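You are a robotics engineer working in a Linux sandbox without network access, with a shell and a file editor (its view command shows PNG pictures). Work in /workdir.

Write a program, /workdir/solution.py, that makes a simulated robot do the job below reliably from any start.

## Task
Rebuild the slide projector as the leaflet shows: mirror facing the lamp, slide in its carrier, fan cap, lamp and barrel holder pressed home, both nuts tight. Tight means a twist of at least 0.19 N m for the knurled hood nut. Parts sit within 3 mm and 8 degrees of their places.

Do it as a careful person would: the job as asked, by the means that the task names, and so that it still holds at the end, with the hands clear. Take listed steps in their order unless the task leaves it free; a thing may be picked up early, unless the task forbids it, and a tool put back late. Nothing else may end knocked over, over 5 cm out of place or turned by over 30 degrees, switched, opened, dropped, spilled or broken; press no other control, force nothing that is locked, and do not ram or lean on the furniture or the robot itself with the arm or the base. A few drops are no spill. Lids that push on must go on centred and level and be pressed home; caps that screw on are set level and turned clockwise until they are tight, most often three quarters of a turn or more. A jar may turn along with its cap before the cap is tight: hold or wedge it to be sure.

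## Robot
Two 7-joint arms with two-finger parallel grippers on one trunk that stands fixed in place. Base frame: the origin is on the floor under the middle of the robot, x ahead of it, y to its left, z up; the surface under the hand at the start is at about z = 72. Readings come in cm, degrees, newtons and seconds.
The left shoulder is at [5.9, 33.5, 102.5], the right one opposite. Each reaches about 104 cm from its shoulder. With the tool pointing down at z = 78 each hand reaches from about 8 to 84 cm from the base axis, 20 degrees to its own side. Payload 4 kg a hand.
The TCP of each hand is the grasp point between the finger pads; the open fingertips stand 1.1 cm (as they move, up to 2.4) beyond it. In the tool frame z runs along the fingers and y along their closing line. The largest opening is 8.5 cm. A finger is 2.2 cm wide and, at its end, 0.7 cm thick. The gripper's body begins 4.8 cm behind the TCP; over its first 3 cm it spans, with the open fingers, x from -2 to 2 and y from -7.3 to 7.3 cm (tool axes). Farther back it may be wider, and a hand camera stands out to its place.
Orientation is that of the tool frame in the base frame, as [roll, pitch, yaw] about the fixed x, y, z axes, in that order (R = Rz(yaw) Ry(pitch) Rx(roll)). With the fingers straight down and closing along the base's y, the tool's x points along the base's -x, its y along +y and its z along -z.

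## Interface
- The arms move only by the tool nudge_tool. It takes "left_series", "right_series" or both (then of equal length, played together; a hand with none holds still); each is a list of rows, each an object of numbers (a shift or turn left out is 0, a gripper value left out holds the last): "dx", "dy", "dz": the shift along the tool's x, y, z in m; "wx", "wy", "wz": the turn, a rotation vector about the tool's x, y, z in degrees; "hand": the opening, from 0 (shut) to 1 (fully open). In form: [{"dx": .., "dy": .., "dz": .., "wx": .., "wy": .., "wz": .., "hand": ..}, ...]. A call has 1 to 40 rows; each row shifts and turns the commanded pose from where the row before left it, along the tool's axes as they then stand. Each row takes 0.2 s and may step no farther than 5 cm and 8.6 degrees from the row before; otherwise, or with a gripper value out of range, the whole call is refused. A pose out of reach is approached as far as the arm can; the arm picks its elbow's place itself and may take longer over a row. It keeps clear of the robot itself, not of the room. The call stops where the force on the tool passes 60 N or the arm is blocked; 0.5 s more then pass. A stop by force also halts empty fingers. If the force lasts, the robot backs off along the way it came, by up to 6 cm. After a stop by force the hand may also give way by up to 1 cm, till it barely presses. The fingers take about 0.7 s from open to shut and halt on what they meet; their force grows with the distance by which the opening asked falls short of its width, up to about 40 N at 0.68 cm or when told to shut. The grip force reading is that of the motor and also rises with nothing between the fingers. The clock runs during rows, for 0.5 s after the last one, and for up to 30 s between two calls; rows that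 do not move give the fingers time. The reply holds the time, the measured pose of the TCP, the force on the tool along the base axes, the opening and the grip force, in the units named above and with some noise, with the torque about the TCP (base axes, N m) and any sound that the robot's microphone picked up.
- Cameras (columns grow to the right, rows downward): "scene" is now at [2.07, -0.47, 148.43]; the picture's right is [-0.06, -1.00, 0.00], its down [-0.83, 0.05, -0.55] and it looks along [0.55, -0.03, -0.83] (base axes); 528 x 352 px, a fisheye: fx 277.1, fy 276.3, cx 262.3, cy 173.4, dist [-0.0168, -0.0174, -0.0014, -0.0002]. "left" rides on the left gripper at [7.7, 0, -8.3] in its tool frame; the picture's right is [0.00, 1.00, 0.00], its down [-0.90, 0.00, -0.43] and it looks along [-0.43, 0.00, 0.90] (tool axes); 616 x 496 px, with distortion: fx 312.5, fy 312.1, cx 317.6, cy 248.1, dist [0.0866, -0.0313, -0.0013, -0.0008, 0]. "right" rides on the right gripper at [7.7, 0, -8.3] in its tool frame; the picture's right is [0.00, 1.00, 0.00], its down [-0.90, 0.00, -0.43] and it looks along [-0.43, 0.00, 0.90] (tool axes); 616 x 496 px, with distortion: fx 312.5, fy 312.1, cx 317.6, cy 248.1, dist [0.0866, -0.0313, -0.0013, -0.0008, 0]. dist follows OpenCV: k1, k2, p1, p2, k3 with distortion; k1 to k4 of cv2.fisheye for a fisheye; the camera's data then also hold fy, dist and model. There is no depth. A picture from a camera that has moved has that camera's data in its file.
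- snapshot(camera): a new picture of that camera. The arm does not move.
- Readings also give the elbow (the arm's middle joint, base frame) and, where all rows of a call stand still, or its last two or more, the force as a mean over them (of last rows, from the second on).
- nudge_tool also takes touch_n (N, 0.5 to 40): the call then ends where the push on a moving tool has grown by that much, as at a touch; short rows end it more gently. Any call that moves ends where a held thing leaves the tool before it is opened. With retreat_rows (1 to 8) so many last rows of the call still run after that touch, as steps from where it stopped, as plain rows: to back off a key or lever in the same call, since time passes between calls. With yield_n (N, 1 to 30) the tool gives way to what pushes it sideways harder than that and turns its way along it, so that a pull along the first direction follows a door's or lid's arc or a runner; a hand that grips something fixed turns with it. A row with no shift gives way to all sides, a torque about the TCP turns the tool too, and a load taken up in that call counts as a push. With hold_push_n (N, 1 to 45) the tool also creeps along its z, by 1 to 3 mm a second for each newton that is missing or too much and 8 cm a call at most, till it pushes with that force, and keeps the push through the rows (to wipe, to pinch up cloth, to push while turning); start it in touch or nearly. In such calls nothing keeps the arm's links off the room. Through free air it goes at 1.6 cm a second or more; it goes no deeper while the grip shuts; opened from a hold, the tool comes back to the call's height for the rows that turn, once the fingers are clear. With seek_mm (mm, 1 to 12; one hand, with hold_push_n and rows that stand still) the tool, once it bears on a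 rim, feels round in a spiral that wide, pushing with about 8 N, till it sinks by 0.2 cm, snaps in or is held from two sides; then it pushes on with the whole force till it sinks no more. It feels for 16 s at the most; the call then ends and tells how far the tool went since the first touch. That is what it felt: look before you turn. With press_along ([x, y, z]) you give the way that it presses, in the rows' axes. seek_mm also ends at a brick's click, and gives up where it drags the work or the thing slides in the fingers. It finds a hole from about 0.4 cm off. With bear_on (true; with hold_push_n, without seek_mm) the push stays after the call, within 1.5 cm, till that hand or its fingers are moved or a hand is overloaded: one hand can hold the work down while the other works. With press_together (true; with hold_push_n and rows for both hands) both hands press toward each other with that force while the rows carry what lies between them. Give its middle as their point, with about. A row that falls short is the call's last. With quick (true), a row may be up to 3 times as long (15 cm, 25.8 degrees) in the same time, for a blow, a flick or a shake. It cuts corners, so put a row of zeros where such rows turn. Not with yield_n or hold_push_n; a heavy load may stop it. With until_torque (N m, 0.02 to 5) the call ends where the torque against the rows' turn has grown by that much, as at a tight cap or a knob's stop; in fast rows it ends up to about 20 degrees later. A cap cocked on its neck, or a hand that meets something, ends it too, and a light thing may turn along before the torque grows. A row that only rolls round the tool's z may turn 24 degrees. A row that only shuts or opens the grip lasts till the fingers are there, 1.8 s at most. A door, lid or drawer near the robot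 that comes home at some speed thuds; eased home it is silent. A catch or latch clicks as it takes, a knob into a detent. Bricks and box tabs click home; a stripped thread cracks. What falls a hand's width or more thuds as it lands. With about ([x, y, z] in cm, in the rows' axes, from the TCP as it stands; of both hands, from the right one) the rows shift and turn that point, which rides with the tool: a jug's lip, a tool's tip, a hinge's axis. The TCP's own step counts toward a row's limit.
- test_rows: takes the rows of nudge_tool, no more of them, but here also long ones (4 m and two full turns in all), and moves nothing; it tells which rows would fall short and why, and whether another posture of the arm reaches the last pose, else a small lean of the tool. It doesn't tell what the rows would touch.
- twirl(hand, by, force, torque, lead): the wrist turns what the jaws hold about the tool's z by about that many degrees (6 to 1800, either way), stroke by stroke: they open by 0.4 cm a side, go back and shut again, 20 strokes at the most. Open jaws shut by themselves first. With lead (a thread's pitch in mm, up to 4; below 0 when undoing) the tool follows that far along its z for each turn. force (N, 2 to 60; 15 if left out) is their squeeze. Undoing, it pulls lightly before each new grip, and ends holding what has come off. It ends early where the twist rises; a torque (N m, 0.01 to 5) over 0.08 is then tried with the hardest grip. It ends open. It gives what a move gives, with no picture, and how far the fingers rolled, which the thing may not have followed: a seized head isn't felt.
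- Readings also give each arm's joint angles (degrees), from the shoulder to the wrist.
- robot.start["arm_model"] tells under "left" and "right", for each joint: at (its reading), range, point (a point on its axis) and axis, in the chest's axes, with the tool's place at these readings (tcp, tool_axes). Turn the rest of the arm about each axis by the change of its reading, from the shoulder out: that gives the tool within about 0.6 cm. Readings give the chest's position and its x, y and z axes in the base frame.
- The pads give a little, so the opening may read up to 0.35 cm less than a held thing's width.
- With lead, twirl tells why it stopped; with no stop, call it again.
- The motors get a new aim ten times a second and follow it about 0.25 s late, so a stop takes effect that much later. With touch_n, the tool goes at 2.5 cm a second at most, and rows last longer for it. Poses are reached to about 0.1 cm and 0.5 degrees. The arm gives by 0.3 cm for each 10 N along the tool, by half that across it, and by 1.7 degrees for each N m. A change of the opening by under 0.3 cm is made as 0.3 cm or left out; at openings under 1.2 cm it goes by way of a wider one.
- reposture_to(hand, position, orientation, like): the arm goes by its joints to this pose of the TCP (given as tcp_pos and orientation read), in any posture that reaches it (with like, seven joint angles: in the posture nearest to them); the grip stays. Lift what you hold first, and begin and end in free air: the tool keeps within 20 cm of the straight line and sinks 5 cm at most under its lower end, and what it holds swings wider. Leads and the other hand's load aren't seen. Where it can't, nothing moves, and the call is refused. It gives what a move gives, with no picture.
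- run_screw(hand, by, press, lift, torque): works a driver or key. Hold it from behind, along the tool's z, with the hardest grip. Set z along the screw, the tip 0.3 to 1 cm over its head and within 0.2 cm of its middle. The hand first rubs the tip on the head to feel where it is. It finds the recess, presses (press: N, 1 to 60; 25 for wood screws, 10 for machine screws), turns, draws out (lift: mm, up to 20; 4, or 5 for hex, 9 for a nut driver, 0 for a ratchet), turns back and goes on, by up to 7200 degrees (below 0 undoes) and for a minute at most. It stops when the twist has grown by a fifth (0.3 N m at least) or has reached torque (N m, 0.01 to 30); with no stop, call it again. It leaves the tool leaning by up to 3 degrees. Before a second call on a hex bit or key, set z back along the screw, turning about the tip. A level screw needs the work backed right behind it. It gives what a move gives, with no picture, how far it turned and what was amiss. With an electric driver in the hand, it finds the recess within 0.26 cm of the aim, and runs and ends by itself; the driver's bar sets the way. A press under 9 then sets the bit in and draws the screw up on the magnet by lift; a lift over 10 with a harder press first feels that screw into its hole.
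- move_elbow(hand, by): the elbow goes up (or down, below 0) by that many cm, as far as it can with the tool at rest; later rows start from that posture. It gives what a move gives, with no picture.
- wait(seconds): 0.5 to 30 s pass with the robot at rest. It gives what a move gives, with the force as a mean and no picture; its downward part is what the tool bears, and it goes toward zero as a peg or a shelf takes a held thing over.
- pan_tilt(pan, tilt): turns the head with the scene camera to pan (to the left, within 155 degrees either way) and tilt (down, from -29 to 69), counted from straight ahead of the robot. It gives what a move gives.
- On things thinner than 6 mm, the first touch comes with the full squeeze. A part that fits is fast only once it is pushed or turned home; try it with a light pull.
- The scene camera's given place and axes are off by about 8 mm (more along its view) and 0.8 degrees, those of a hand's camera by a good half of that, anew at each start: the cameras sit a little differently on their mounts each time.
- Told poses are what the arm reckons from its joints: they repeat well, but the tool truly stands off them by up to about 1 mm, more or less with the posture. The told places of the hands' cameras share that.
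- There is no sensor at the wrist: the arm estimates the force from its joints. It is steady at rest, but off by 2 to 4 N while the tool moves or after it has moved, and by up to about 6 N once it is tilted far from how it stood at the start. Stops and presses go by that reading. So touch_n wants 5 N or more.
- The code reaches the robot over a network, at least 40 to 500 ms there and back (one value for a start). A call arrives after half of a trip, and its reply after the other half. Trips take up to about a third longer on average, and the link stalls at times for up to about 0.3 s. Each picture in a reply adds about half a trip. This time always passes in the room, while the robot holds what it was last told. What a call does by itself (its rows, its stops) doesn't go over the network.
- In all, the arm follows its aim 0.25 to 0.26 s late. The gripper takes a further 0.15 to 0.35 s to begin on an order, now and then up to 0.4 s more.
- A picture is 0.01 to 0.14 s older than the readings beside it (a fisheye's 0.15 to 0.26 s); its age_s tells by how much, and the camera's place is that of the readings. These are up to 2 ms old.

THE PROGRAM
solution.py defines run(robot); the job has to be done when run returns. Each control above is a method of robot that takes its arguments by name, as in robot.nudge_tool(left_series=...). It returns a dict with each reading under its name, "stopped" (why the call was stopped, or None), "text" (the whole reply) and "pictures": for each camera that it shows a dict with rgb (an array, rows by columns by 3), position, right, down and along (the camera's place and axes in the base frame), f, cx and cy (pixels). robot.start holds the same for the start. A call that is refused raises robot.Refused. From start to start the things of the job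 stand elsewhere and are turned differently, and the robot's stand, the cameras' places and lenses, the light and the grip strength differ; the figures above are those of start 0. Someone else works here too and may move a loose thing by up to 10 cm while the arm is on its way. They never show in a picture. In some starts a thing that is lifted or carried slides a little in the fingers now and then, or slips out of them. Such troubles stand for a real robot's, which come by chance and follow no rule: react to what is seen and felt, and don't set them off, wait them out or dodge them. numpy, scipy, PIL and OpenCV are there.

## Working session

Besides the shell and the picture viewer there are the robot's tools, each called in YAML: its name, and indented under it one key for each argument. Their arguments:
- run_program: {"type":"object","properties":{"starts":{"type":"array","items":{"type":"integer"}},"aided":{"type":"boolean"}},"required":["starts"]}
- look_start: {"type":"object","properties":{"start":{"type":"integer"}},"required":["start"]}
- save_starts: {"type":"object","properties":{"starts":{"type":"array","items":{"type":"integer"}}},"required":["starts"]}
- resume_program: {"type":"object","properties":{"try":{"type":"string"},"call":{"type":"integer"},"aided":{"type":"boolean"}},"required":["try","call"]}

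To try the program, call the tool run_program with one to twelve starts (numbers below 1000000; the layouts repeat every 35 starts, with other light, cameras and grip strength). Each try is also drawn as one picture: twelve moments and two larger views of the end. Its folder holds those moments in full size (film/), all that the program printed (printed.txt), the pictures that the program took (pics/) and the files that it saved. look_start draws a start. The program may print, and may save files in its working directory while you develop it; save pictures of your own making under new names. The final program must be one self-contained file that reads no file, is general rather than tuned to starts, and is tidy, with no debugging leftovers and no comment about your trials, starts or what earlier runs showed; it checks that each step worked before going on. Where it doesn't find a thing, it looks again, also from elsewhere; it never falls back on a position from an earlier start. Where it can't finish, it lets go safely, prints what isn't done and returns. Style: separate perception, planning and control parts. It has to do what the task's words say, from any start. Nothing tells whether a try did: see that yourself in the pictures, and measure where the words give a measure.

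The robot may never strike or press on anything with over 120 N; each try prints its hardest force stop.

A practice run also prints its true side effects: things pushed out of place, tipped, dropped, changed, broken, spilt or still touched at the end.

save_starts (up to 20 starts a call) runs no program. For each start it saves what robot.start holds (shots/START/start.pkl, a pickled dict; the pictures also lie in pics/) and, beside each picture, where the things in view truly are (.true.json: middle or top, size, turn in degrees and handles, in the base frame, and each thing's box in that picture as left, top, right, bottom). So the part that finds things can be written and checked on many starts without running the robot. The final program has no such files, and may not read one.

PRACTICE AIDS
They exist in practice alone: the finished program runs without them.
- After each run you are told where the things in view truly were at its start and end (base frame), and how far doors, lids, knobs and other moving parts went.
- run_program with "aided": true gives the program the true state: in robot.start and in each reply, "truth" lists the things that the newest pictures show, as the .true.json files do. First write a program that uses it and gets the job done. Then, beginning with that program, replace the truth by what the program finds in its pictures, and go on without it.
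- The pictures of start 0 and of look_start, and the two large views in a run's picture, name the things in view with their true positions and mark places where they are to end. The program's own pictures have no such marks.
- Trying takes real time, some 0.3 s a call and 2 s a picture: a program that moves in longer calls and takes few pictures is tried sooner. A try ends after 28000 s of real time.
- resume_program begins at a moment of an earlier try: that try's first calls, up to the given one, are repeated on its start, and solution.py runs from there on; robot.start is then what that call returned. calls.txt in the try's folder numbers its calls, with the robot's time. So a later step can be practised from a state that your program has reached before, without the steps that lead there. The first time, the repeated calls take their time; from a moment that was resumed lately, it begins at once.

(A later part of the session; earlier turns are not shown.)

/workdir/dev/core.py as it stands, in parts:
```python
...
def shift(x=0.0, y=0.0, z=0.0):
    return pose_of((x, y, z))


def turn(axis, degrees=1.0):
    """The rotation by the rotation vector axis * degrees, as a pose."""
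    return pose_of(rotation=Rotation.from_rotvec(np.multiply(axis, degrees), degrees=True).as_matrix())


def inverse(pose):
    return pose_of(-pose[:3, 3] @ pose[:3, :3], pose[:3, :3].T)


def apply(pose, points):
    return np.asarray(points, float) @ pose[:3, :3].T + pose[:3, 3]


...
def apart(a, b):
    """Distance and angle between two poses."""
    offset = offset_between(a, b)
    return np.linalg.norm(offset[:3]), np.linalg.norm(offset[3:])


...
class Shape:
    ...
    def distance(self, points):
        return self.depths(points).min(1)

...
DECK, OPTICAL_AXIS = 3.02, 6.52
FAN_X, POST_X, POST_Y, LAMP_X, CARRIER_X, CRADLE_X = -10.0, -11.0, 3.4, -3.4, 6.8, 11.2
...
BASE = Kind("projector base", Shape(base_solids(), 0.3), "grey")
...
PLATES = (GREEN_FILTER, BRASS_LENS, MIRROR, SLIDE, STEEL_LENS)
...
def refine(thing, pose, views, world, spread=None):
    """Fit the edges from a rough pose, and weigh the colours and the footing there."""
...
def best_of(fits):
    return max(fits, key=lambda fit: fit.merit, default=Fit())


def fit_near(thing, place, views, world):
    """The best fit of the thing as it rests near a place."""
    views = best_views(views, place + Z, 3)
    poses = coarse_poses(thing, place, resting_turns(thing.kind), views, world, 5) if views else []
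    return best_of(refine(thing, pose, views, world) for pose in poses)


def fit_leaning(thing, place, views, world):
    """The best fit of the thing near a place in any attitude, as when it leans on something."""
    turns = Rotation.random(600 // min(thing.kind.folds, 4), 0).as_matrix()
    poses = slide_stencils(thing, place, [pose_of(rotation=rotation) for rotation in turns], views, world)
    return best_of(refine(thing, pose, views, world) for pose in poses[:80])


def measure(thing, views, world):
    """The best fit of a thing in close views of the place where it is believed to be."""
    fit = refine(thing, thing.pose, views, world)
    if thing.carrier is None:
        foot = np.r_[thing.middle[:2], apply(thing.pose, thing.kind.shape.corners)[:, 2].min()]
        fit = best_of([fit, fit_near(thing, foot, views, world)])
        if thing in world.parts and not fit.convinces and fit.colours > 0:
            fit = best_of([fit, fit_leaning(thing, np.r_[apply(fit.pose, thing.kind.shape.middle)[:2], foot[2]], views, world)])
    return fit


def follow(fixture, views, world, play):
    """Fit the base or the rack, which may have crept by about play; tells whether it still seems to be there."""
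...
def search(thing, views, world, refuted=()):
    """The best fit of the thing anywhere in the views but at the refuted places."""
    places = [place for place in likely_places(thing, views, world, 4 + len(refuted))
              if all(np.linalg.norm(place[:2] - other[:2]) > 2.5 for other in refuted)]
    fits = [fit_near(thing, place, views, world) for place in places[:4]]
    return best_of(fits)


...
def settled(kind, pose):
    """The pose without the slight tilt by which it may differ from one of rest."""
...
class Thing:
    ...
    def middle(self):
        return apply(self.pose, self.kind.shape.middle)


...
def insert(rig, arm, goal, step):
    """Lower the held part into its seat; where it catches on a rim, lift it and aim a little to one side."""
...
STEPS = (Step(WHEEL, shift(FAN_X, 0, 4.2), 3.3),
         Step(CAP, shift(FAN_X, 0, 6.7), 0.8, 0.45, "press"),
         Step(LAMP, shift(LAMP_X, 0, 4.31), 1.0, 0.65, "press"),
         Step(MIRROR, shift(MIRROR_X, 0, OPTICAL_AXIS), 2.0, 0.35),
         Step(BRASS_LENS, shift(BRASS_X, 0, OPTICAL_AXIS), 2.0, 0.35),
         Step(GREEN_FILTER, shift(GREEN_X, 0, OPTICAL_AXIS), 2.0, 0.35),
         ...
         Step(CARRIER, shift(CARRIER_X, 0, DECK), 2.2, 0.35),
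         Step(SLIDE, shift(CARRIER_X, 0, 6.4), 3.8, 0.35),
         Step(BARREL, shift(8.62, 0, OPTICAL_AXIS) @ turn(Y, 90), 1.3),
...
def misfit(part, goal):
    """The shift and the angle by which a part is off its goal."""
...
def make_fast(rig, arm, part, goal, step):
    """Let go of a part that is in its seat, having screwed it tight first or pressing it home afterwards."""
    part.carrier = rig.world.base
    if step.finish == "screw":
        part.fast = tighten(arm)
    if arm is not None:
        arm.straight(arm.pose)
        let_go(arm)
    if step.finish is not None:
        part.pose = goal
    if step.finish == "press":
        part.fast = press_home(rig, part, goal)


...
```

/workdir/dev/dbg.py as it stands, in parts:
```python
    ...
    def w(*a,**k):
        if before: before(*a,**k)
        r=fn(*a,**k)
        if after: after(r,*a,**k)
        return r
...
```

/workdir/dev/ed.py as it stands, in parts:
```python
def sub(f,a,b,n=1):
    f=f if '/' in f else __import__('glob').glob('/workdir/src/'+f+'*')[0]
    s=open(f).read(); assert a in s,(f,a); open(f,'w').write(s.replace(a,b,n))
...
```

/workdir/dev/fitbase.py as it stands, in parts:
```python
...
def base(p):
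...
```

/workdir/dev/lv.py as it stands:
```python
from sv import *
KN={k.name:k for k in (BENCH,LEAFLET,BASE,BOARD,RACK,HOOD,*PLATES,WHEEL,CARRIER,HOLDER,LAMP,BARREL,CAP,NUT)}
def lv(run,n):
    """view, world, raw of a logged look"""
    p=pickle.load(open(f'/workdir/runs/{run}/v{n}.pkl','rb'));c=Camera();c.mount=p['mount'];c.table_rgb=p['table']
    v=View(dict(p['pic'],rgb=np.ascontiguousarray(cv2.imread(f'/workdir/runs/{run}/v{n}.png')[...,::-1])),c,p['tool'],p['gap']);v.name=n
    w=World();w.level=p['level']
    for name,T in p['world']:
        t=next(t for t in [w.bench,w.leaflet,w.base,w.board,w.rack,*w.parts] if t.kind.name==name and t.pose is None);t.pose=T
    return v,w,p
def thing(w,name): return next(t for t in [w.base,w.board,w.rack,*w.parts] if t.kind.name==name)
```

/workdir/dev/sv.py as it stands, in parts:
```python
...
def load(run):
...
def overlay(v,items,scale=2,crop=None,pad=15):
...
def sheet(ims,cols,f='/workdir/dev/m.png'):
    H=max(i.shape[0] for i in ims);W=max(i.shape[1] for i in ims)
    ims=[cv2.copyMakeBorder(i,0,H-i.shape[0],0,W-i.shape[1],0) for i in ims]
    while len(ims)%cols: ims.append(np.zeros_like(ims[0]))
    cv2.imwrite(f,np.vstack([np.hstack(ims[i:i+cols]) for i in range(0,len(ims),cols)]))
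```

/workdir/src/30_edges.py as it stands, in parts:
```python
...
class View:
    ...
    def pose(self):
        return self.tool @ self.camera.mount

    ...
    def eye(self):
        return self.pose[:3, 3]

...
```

```bash
cd /workdir/dev; cat > t.py <<'E'
from lv import *
ims=[]
for run,ns in (('026_start31',(626,629)),('026_start31',(795,798))):
    V=[lv(run,n)[0] for n in ns];w=lv(run,ns[1])[1];s=thing(w,'slide');s.carrier=w.base
    f=refine(s,s.pose,V,w)
    g=w.base.pose@shift(CARRIER_X,0,6.5)
    f2=refine(s,g,V,w)
    print(f,f2, [t['centre'] for t in lv(run,ns[1])[2]['truth'] if t['name']=='colour slide'])
    for v in V:
        ims.append(overlay(v,[(s.kind.shape,f.pose)],crop=380,pad=25))
        ims.append(overlay(v,[(s.kind.shape,f2.pose)],crop=380,pad=25))
sheet(ims,4)
E
python t.py
```

```text
Fit(pose=array([[ 0.00223687,  0.99999497, -0.0022491 , 59.57812653],
       [-0.99999379,  0.00224298,  0.00271678, -5.19688722],
       [ 0.00272181,  0.00224301,  0.99999378, 78.87475091],
       [ 0.        ,  0.        ,  0.        ,  1.        ]]), support=np.float64(0.5910107454676347), seen=np.float64(781.0691859841627), colours=np.float32(0.12796335), footing=1.0) Fit(pose=array([[ 0.00881929,  0.99995885, -0.00212575, 59.62213586],
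       [-0.99995806,  0.00882449,  0.00244886, -4.93518453],
       [ 0.00246752,  0.00210406,  0.99999474, 78.54838695],
       [ 0.        ,  0.        ,  0.        ,  1.        ]]), support=np.float64(0.7629429572307603), seen=np.float64(726.3069727450188), colours=np.float32(0.28490862), footing=1.0) [[59.6, -4.9, 78.5]]
Fit(pose=array([[ 0.0022707 ,  0.99999341,  0.00283274, 59.53271326],
       [-0.99997969,  0.00225378,  0.00596109, -5.00842571],
       [ 0.00595466, -0.00284622,  0.99997822, 78.54090293],
       [ 0.        ,  0.        ,  0.        ,  1.        ]]), support=np.float64(0.7180181218528013), seen=np.float64(727.8106961434216), colours=np.float32(0.28917488), footing=1.0) Fit(pose=array([[ 0.002376  ,  0.99999082,  0.00356495, 59.52904716],
       [-0.99997852,  0.00235416,  0.00611676, -5.00925275],
       [ 0.00610832, -0.0035794 ,  0.99997494, 78.5416521 ],
       [ 0.        ,  0.        ,  0.        ,  1.        ]]), support=np.float64(0.718920753079417), seen=np.float64(730.4559900826466), colours=np.float32(0.28695565), footing=1.0) [[59.5, -5.0, 78.5]]
```

View /workdir/dev/m.png

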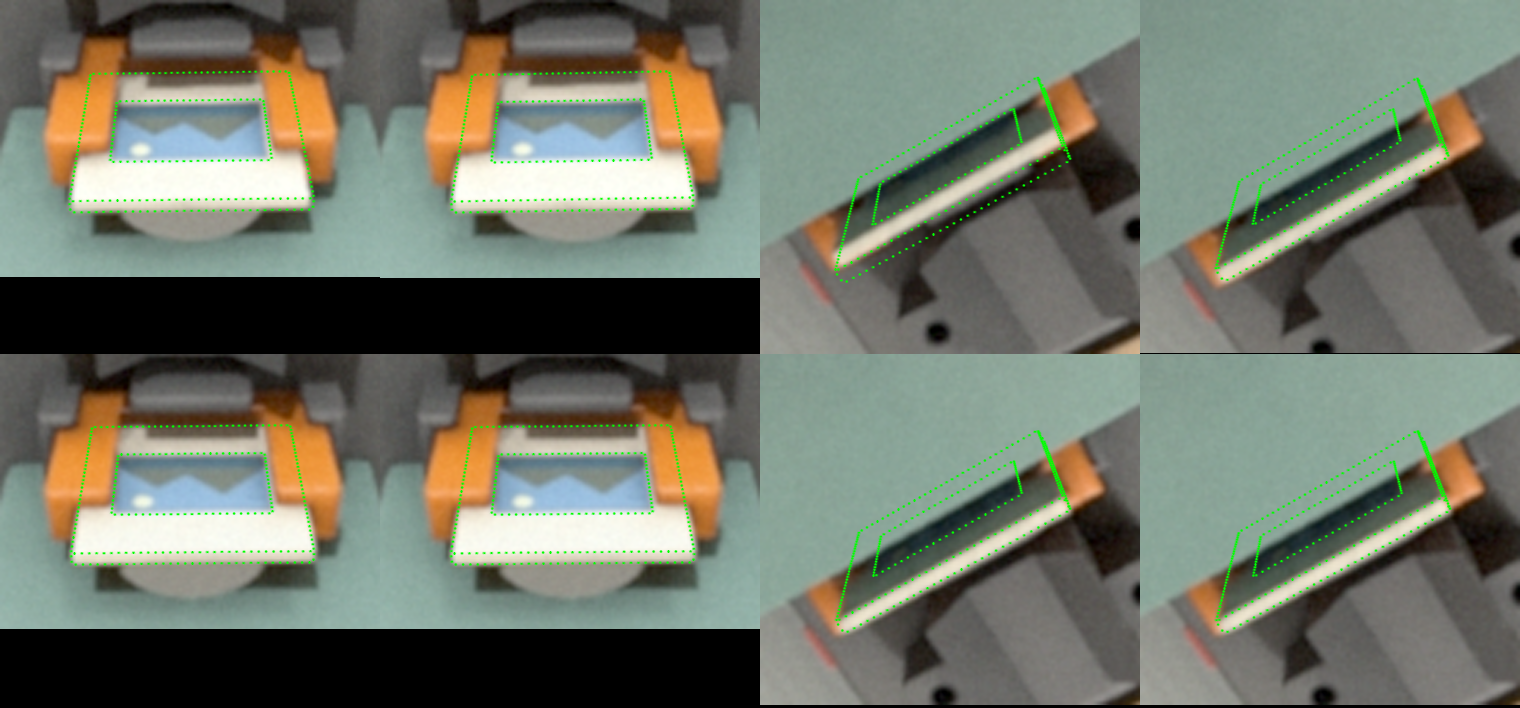

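```bash
cd /workdir; cat dev/ed.py; cat dev/build.sh; python - <<'E'
import sys; sys.path.insert(0,'dev')
from ed import *
sub('40','''    fit = refine(thing, thing.pose, views, world)
    if thing.carrier is None:
        foot = np.r_[thing.middle[:2], apply(thing.pose, thing.kind.shape.corners)[:, 2].min()]
        fit = best_of([fit, fit_near(thing, foot, views, world)])
        if thing in world.parts and not fit.convinces and fit.colours > 0:
            fit = best_of([fit, fit_leaning(thing, np.r_[apply(fit.pose, thing.kind.shape.middle)[:2], foot[2]], views, world)])
    return fit
''','''    if thing.carrier is not None:
        return best_of(refine(thing, shift(z=proud) @ thing.pose, views, world) for proud in (0, 0.35, 0.8))
    foot = np.r_[thing.middle[:2], apply(thing.pose, thing.kind.shape.corners)[:, 2].min()]
    fit = best_of([refine(thing, thing.pose, views, world), fit_near(thing, foot, views, world)])
    if thing in world.parts and not fit.convinces and fit.colours > 0:
        foot[:2] = apply(fit.pose, thing.kind.shape.middle)[:2]
        fit = best_of([fit, fit_leaning(thing, foot, views, world)])
    return fit
''')
sub('90','''    if step.finish is not None:
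        part.pose = goal
    if step.finish == "press":''','''    part.pose = goal
    if step.finish == "press":''')
sub('90','shift(CARRIER_X, 0, 6.4)','shift(CARRIER_X, 0, OPTICAL_AXIS)')
E
dev/build.sh dev/dbg.py; cd dev; cat > t12.py <<'E'
from lv import *
import re,collections
NM={'lamp':'projector lamp','mirror':'lamp mirror','slide':'colour slide','hood':'lamp hood','hood nut':'knurled hood nut'}
R=collections.defaultdict(list)
for f in sorted(glob.glob('/workdir/runs/02[346]*/log.txt')):
    run=f.split('/')[3]
    if run in('026_start28','026_start29'): continue
    for l in open(f):
        m=re.search(r'== (.*) real',l)
        if m: kind=m[1]
        m=re.search(r'refine (\[\d+, \d+\]) sup ([\d.]+) seen (\d+) col ([-\d.]+)',l)
        if m: views=eval(m[1])
        m=re.search(r'located .* \[(.*?)\] off goal \[(.*?)\]',l)
        if m:
            off=np.linalg.norm(np.array(m[2].split(),float));p=np.array(m[1].split(),float)
            if off>1: continue
            V=[lv(run,n)[0] for n in views];_,w,raw=lv(run,views[1])
            t=min([t for t in w.parts if t.kind.name==kind and t.pose is not None],key=lambda t:np.linalg.norm(t.pose[:3,3]-p[:3]))
            for o in w.parts:
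                if o.pose is not None and BASE.shape.distance(apply(inverse(w.base.pose),o.middle[None])).min()<9 and abs(apply(inverse(w.base.pose),o.middle)[1])<4.5: o.carrier=w.base
            follow(w.base,V,w,.2)
            st=min([s for s in STEPS if s.kind is t.kind],key=lambda s:np.linalg.norm((w.base.pose@s.seat)[:3,3]-p[:3]))
            goal=w.base.pose@st.seat
            t.pose=min([goal@a for a in (t.kind.alike if t.kind.folds>1 else [np.eye(4),turn(Z,180)] if t.kind in PLATES else [np.eye(4)])],key=lambda T:apart(T,t.pose)[1]);t.carrier=w.base
            fit=measure(t,V,w);t.pose=settled(t.kind,fit.pose);o,a=misfit(t,goal)
            tr=[np.array(x['centre']) for x in raw['truth'] or [] if x['name']==NM.get(kind,kind)]
            tr=min(tr,key=lambda c:np.linalg.norm(c-t.middle))-apply(goal,t.kind.shape.middle) if tr else np.full(3,np.nan)
            R[kind].append((np.linalg.norm(o[:2]),o[2],a,fit.support,fit.colours,np.linalg.norm(tr[:2]),tr[2],fit.convinces or fit.confirms))
            if abs(o[2])>.22 or np.linalg.norm(o[:2])>.22 or not R[kind][-1][-1]: print(run,views,kind,o.round(2),round(a,1),'true',tr.round(2),'sup %.2f col %.2f'%(fit.support,fit.colours))
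for k,L in R.items():
    A=np.array(L,float);print('%-18s'%k,len(A),'lat max %.2f | dz %.2f..%.2f med %.2f | ang %.1f | sup min %.2f col min %.2f | true lat max %.2f dz %.2f..%.2f'%(A[:,0].max(),A[:,1].min(),A[:,1].max(),np.median(A[:,1]),A[:,2].max(),A[:,3].min(),A[:,4].min(),np.nanmax(A[:,5]),np.nanmin(A[:,6]),np.nanmax(A[:,6])))
E
time python t12.py
```

```text
def sub(f,a,b,n=1):
    f=f if '/' in f else __import__('glob').glob('/workdir/src/'+f+'*')[0]
    s=open(f).read(); assert a in s,(f,a); open(f,'w').write(s.replace(a,b,n))
def between(f,a,b,new):
    f=f if '/' in f else __import__('glob').glob('/workdir/src/'+f+'*')[0]
    s=open(f).read();i=s.index(a);j=s.index(b,i) if b else len(s);open(f,'w').write(s[:i]+new+s[j:])
#!/bin/bash
# build.sh [extra files] -> solution.py ; always also dev/core.py (importable)
cd /workdir; cat src/*.py > dev/core.py; cat dev/core.py "$@" > solution.py
024_start11 [437, 440] hood nut [-0.09  0.22  0.09] 0.1 true [-0.09  0.18  0.04] sup 0.80 col 0.42
024_start25 [418, 421] hood [-0.25 -0.08  0.13] 0.6 true [-0.26  0.03 -0.02] sup 0.67 col 0.72
026_start0 [410, 413] hood nut [0.02 0.23 0.09] 0.0 true [-0.01  0.21  0.09] sup 0.82 col 0.29
026_start31 [767, 770] slide [-0.07 -0.13  0.25] 0.1 true [ 0.01  0.1  -0.1 ] sup 0.64 col 0.15
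fan wheel          28 lat max 0.07 | dz -0.04..0.08 med 0.03 | ang 0.0 | sup min 0.60 col min 0.23 | true lat max 0.13 dz -0.04..0.06
fan cap            28 lat max 0.08 | dz 0.01..0.17 med 0.05 | ang 0.1 | sup min 0.47 col min 0.34 | true lat max 0.10 dz -0.02..0.10
lamp               27 lat max 0.17 | dz 0.04..0.20 med 0.12 | ang 6.2 | sup min 0.55 col min 0.38 | true lat max 0.15 dz -0.07..0.12
mirror             27 lat max 0.17 | dz -0.04..0.02 med -0.00 | ang 1.0 | sup min 0.60 col min -0.06 | true lat max 0.18 dz -0.07..0.05
brass-framed lens  27 lat max 0.08 | dz -0.02..0.04 med 0.01 | ang 0.5 | sup min 0.73 col min 0.30 | true lat max 0.12 dz -0.09..0.04
green heat filter  27 lat max 0.07 | dz -0.00..0.03 med 0.01 | ang 0.3 | sup min 0.76 col min 0.27 | true lat max 0.19 dz -0.09..0.04
steel-framed lens  27 lat max 0.07 | dz -0.02..0.02 med -0.01 | ang 0.5 | sup min 0.67 col min 0.02 | true lat max 0.20 dz -0.09..0.04
hood               27 lat max 0.26 | dz 0.00..0.16 med 0.09 | ang 0.6 | sup min 0.63 col min 0.67 | true lat max 0.26 dz -0.12..0.08
hood nut           53 lat max 0.23 | dz -0.10..0.14 med 0.06 | ang 0.1 | sup min 0.73 col min 0.23 | true lat max 0.24 dz -0.06..0.10
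slide carrier      26 lat max 0.09 | dz 0.03..0.10 med 0.07 | ang 0.5 | sup min 0.61 col min 0.17 | true lat max 0.17 dz -0.03..0.14
slide              34 lat max 0.15 | dz -0.07..0.25 med 0.01 | ang 0.6 | sup min 0.59 col min 0.08 | true lat max 0.20 dz -0.11..0.04
lens barrel        26 lat max 0.18 | dz -0.12..0.06 med -0.01 | ang 5.1 | sup min 0.56 col min 0.13 | true lat max 0.24 dz -0.13..0.01
barrel holder      26 lat max 0.09 | dz -0.02..0.09 med 0.05 | ang 0.4 | sup min 0.70 col min 0.37 | true lat max 0.13 dz -0.01..0.08
real	1m16.412s
user	2m21.110s
sys	0m1.721s
```

```bash
cd /workdir/dev; ls ../runs/026_start0 | grep -v "^v[0-9]" | grep -v "^state" ; cat > t13.py <<'E'
import pickle,glob,numpy as np,re
np.set_printoptions(suppress=True,linewidth=200,precision=2)
for d in sorted(glob.glob('/workdir/runs/02[346]*')):
    fs=sorted(glob.glob(d+'/v*.pkl'),key=lambda f:int(re.search(r'v(\d+)',f.split('/')[-1])[1]))
    last={}
    for f in fs[-25:]:
        tr=pickle.load(open(f,'rb'))['truth'] or []
        b=[t for t in tr if t['name']=='projector base']
        if not b: continue
        b=b[0]
        for t in tr:
            if t['name'] in('knurled hood nut','lamp hood','lens barrel'):
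                r=np.array(t['centre'])-b['centre']
                if abs(r[0])<6 and abs(r[1])<16: last[t['name'][-5:]+('+' if r[0]>1 else '')]=r[:2].round(1).tolist()
        k=[v for kk,v in b.items() if 'turn' in kk or 'yaw' in kk]
    print(d[-11:],k,sorted(last.items()))
E
python t13.py
```

```text
calls.txt
film
film.png
log.txt
pics
printed.txt
solution.py
023_start11 [-90.0] []
023_start12 [-90.0] [(' hood', [0.3, 4.2]), ('arrel', [0.1, -11.6]), ('d nut', [-3.2, 11.0]), ('d nut+', [3.6, 11.0])]
023_start13 [-90.0] [(' hood', [0.1, 4.3]), ('arrel', [0.1, -11.6]), ('d nut', [-3.2, 11.1]), ('d nut+', [3.6, 11.1])]
023_start14 [-90.0] [(' hood', [0.2, 4.2]), ('arrel', [0.1, -11.7]), ('d nut', [-3.1, 11.0]), ('d nut+', [3.7, 11.0])]
023_start15 [-90.0] [(' hood', [0.1, 4.2]), ('arrel', [0.3, -11.6]), ('d nut', [-3.2, 11.0]), ('d nut+', [3.6, 11.0])]
023_start16 [-90.0] [(' hood', [0.2, 4.3]), ('arrel', [0.3, -11.6]), ('d nut', [-3.3, 11.0]), ('d nut+', [3.5, 11.1])]
/023_start3 [-90.0] [(' hood', [0.2, 4.3]), ('arrel', [0.2, -11.7]), ('d nut', [-3.2, 11.0]), ('d nut+', [3.6, 11.0])]
/023_start4 [-90.0] [(' hood', [0.2, 4.2]), ('arrel', [0.2, -11.6]), ('d nut', [-3.2, 11.1]), ('d nut+', [3.6, 11.1])]
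/023_start7 [-90.0] [(' hood', [0.1, 4.3]), ('arrel', [0.3, -11.6]), ('d nut', [-3.2, 11.1]), ('d nut+', [3.6, 11.1])]
/023_start8 [-90.0] [(' hood', [0.3, 4.3]), ('arrel', [0.1, -11.7]), ('d nut', [-3.2, 11.1]), ('d nut+', [3.6, 11.1])]
024_start11 [-90.0] [(' hood', [0.2, 4.2]), ('arrel', [0.2, -11.6]), ('d nut', [-3.2, 11.1]), ('d nut+', [3.6, 11.1])]
024_start17 [-90.0] [(' hood', [0.3, 4.3]), ('arrel', [0.2, -11.6]), ('d nut', [-3.1, 11.1]), ('d nut+', [3.7, 11.1])]
024_start18 [-90.0] [(' hood', [0.2, 4.2]), ('arrel', [0.2, -11.7]), ('d nut', [-3.2, 11.0]), ('d nut+', [3.6, 11.0])]
024_start19 [-90.0] [(' hood', [0.2, 4.3]), ('arrel', [0.3, -11.5]), ('d nut', [-3.2, 11.1]), ('d nut+', [3.6, 11.1])]
024_start20 [-90.0] [(' hood', [0.3, 4.2]), ('arrel', [0.3, -11.6]), ('d nut', [-3.2, 11.0]), ('d nut+', [3.6, 11.0])]
024_start21 [-90.0] [(' hood', [0.2, 4.2]), ('arrel', [0.1, -11.7]), ('d nut', [-3.2, 11.1]), ('d nut+', [3.6, 11.0])]
024_start22 [-90.0] [(' hood', [0.3, 4.3]), ('arrel', [0.2, -11.6]), ('d nut', [-3.2, 11.1]), ('d nut+', [3.6, 11.1])]
024_start23 [-90.0] [(' hood', [0.1, 4.2]), ('arrel', [0.3, -11.7]), ('d nut', [-3.2, 11.0]), ('d nut+', [3.6, 11.0])]
024_start24 [-90.0] [(' hood', [0.3, 4.2]), ('arrel', [0.1, -11.5]), ('d nut', [-3.1, 11.1]), ('d nut+', [3.7, 11.1])]
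024_start25 [-90.0] [(' hood', [0.1, 4.2]), ('arrel', [0.2, -11.7]), ('d nut', [-3.1, 11.0]), ('d nut+', [3.6, 11.0])]
/026_start0 [-90.0] [(' hood', [0.1, 4.3]), ('arrel', [0.2, -11.6]), ('d nut', [-3.2, 11.1]), ('d nut+', [3.6, 11.1])]
026_start26 [-90.0] [(' hood', [0.2, 4.2]), ('d nut+', [3.6, 11.0])]
026_start27 [-90.0] [(' hood', [0.2, 4.2]), ('arrel', [0.3, -11.6]), ('d nut', [-3.2, 11.1]), ('d nut+', [3.6, 11.1])]
026_start28 [-90.0] []
026_start29 [-85.0] [(' hood', [-0.1, 4.0]), ('d nut+', [2.7, 10.7])]
026_start30 [-90.0] [(' hood', [0.1, 4.2]), ('arrel', [0.1, -11.7]), ('d nut', [-3.1, 11.0]), ('d nut+', [3.7, 11.0])]
026_start31 [-90.0] [(' hood', [0.3, 4.2]), ('arrel', [0.3, -11.7]), ('d nut', [-3.2, 11.0]), ('d nut+', [3.6, 11.0])]
026_start32 [-90.0] [(' hood', [0.2, 4.1]), ('arrel', [0.2, -11.6]), ('d nut', [-3.2, 11.0]), ('d nut+', [3.6, 11.0])]
026_start33 [-90.0] [(' hood', [0.2, 4.2]), ('arrel', [0.3, -11.6]), ('d nut', [-3.2, 11.0]), ('d nut+', [3.6, 11.0])]
026_start34 [-90.0] [(' hood', [0.3, 4.2]), ('arrel', [0.1, -11.6]), ('d nut', [-3.2, 11.0]), ('d nut+', [3.6, 11.0])]
```

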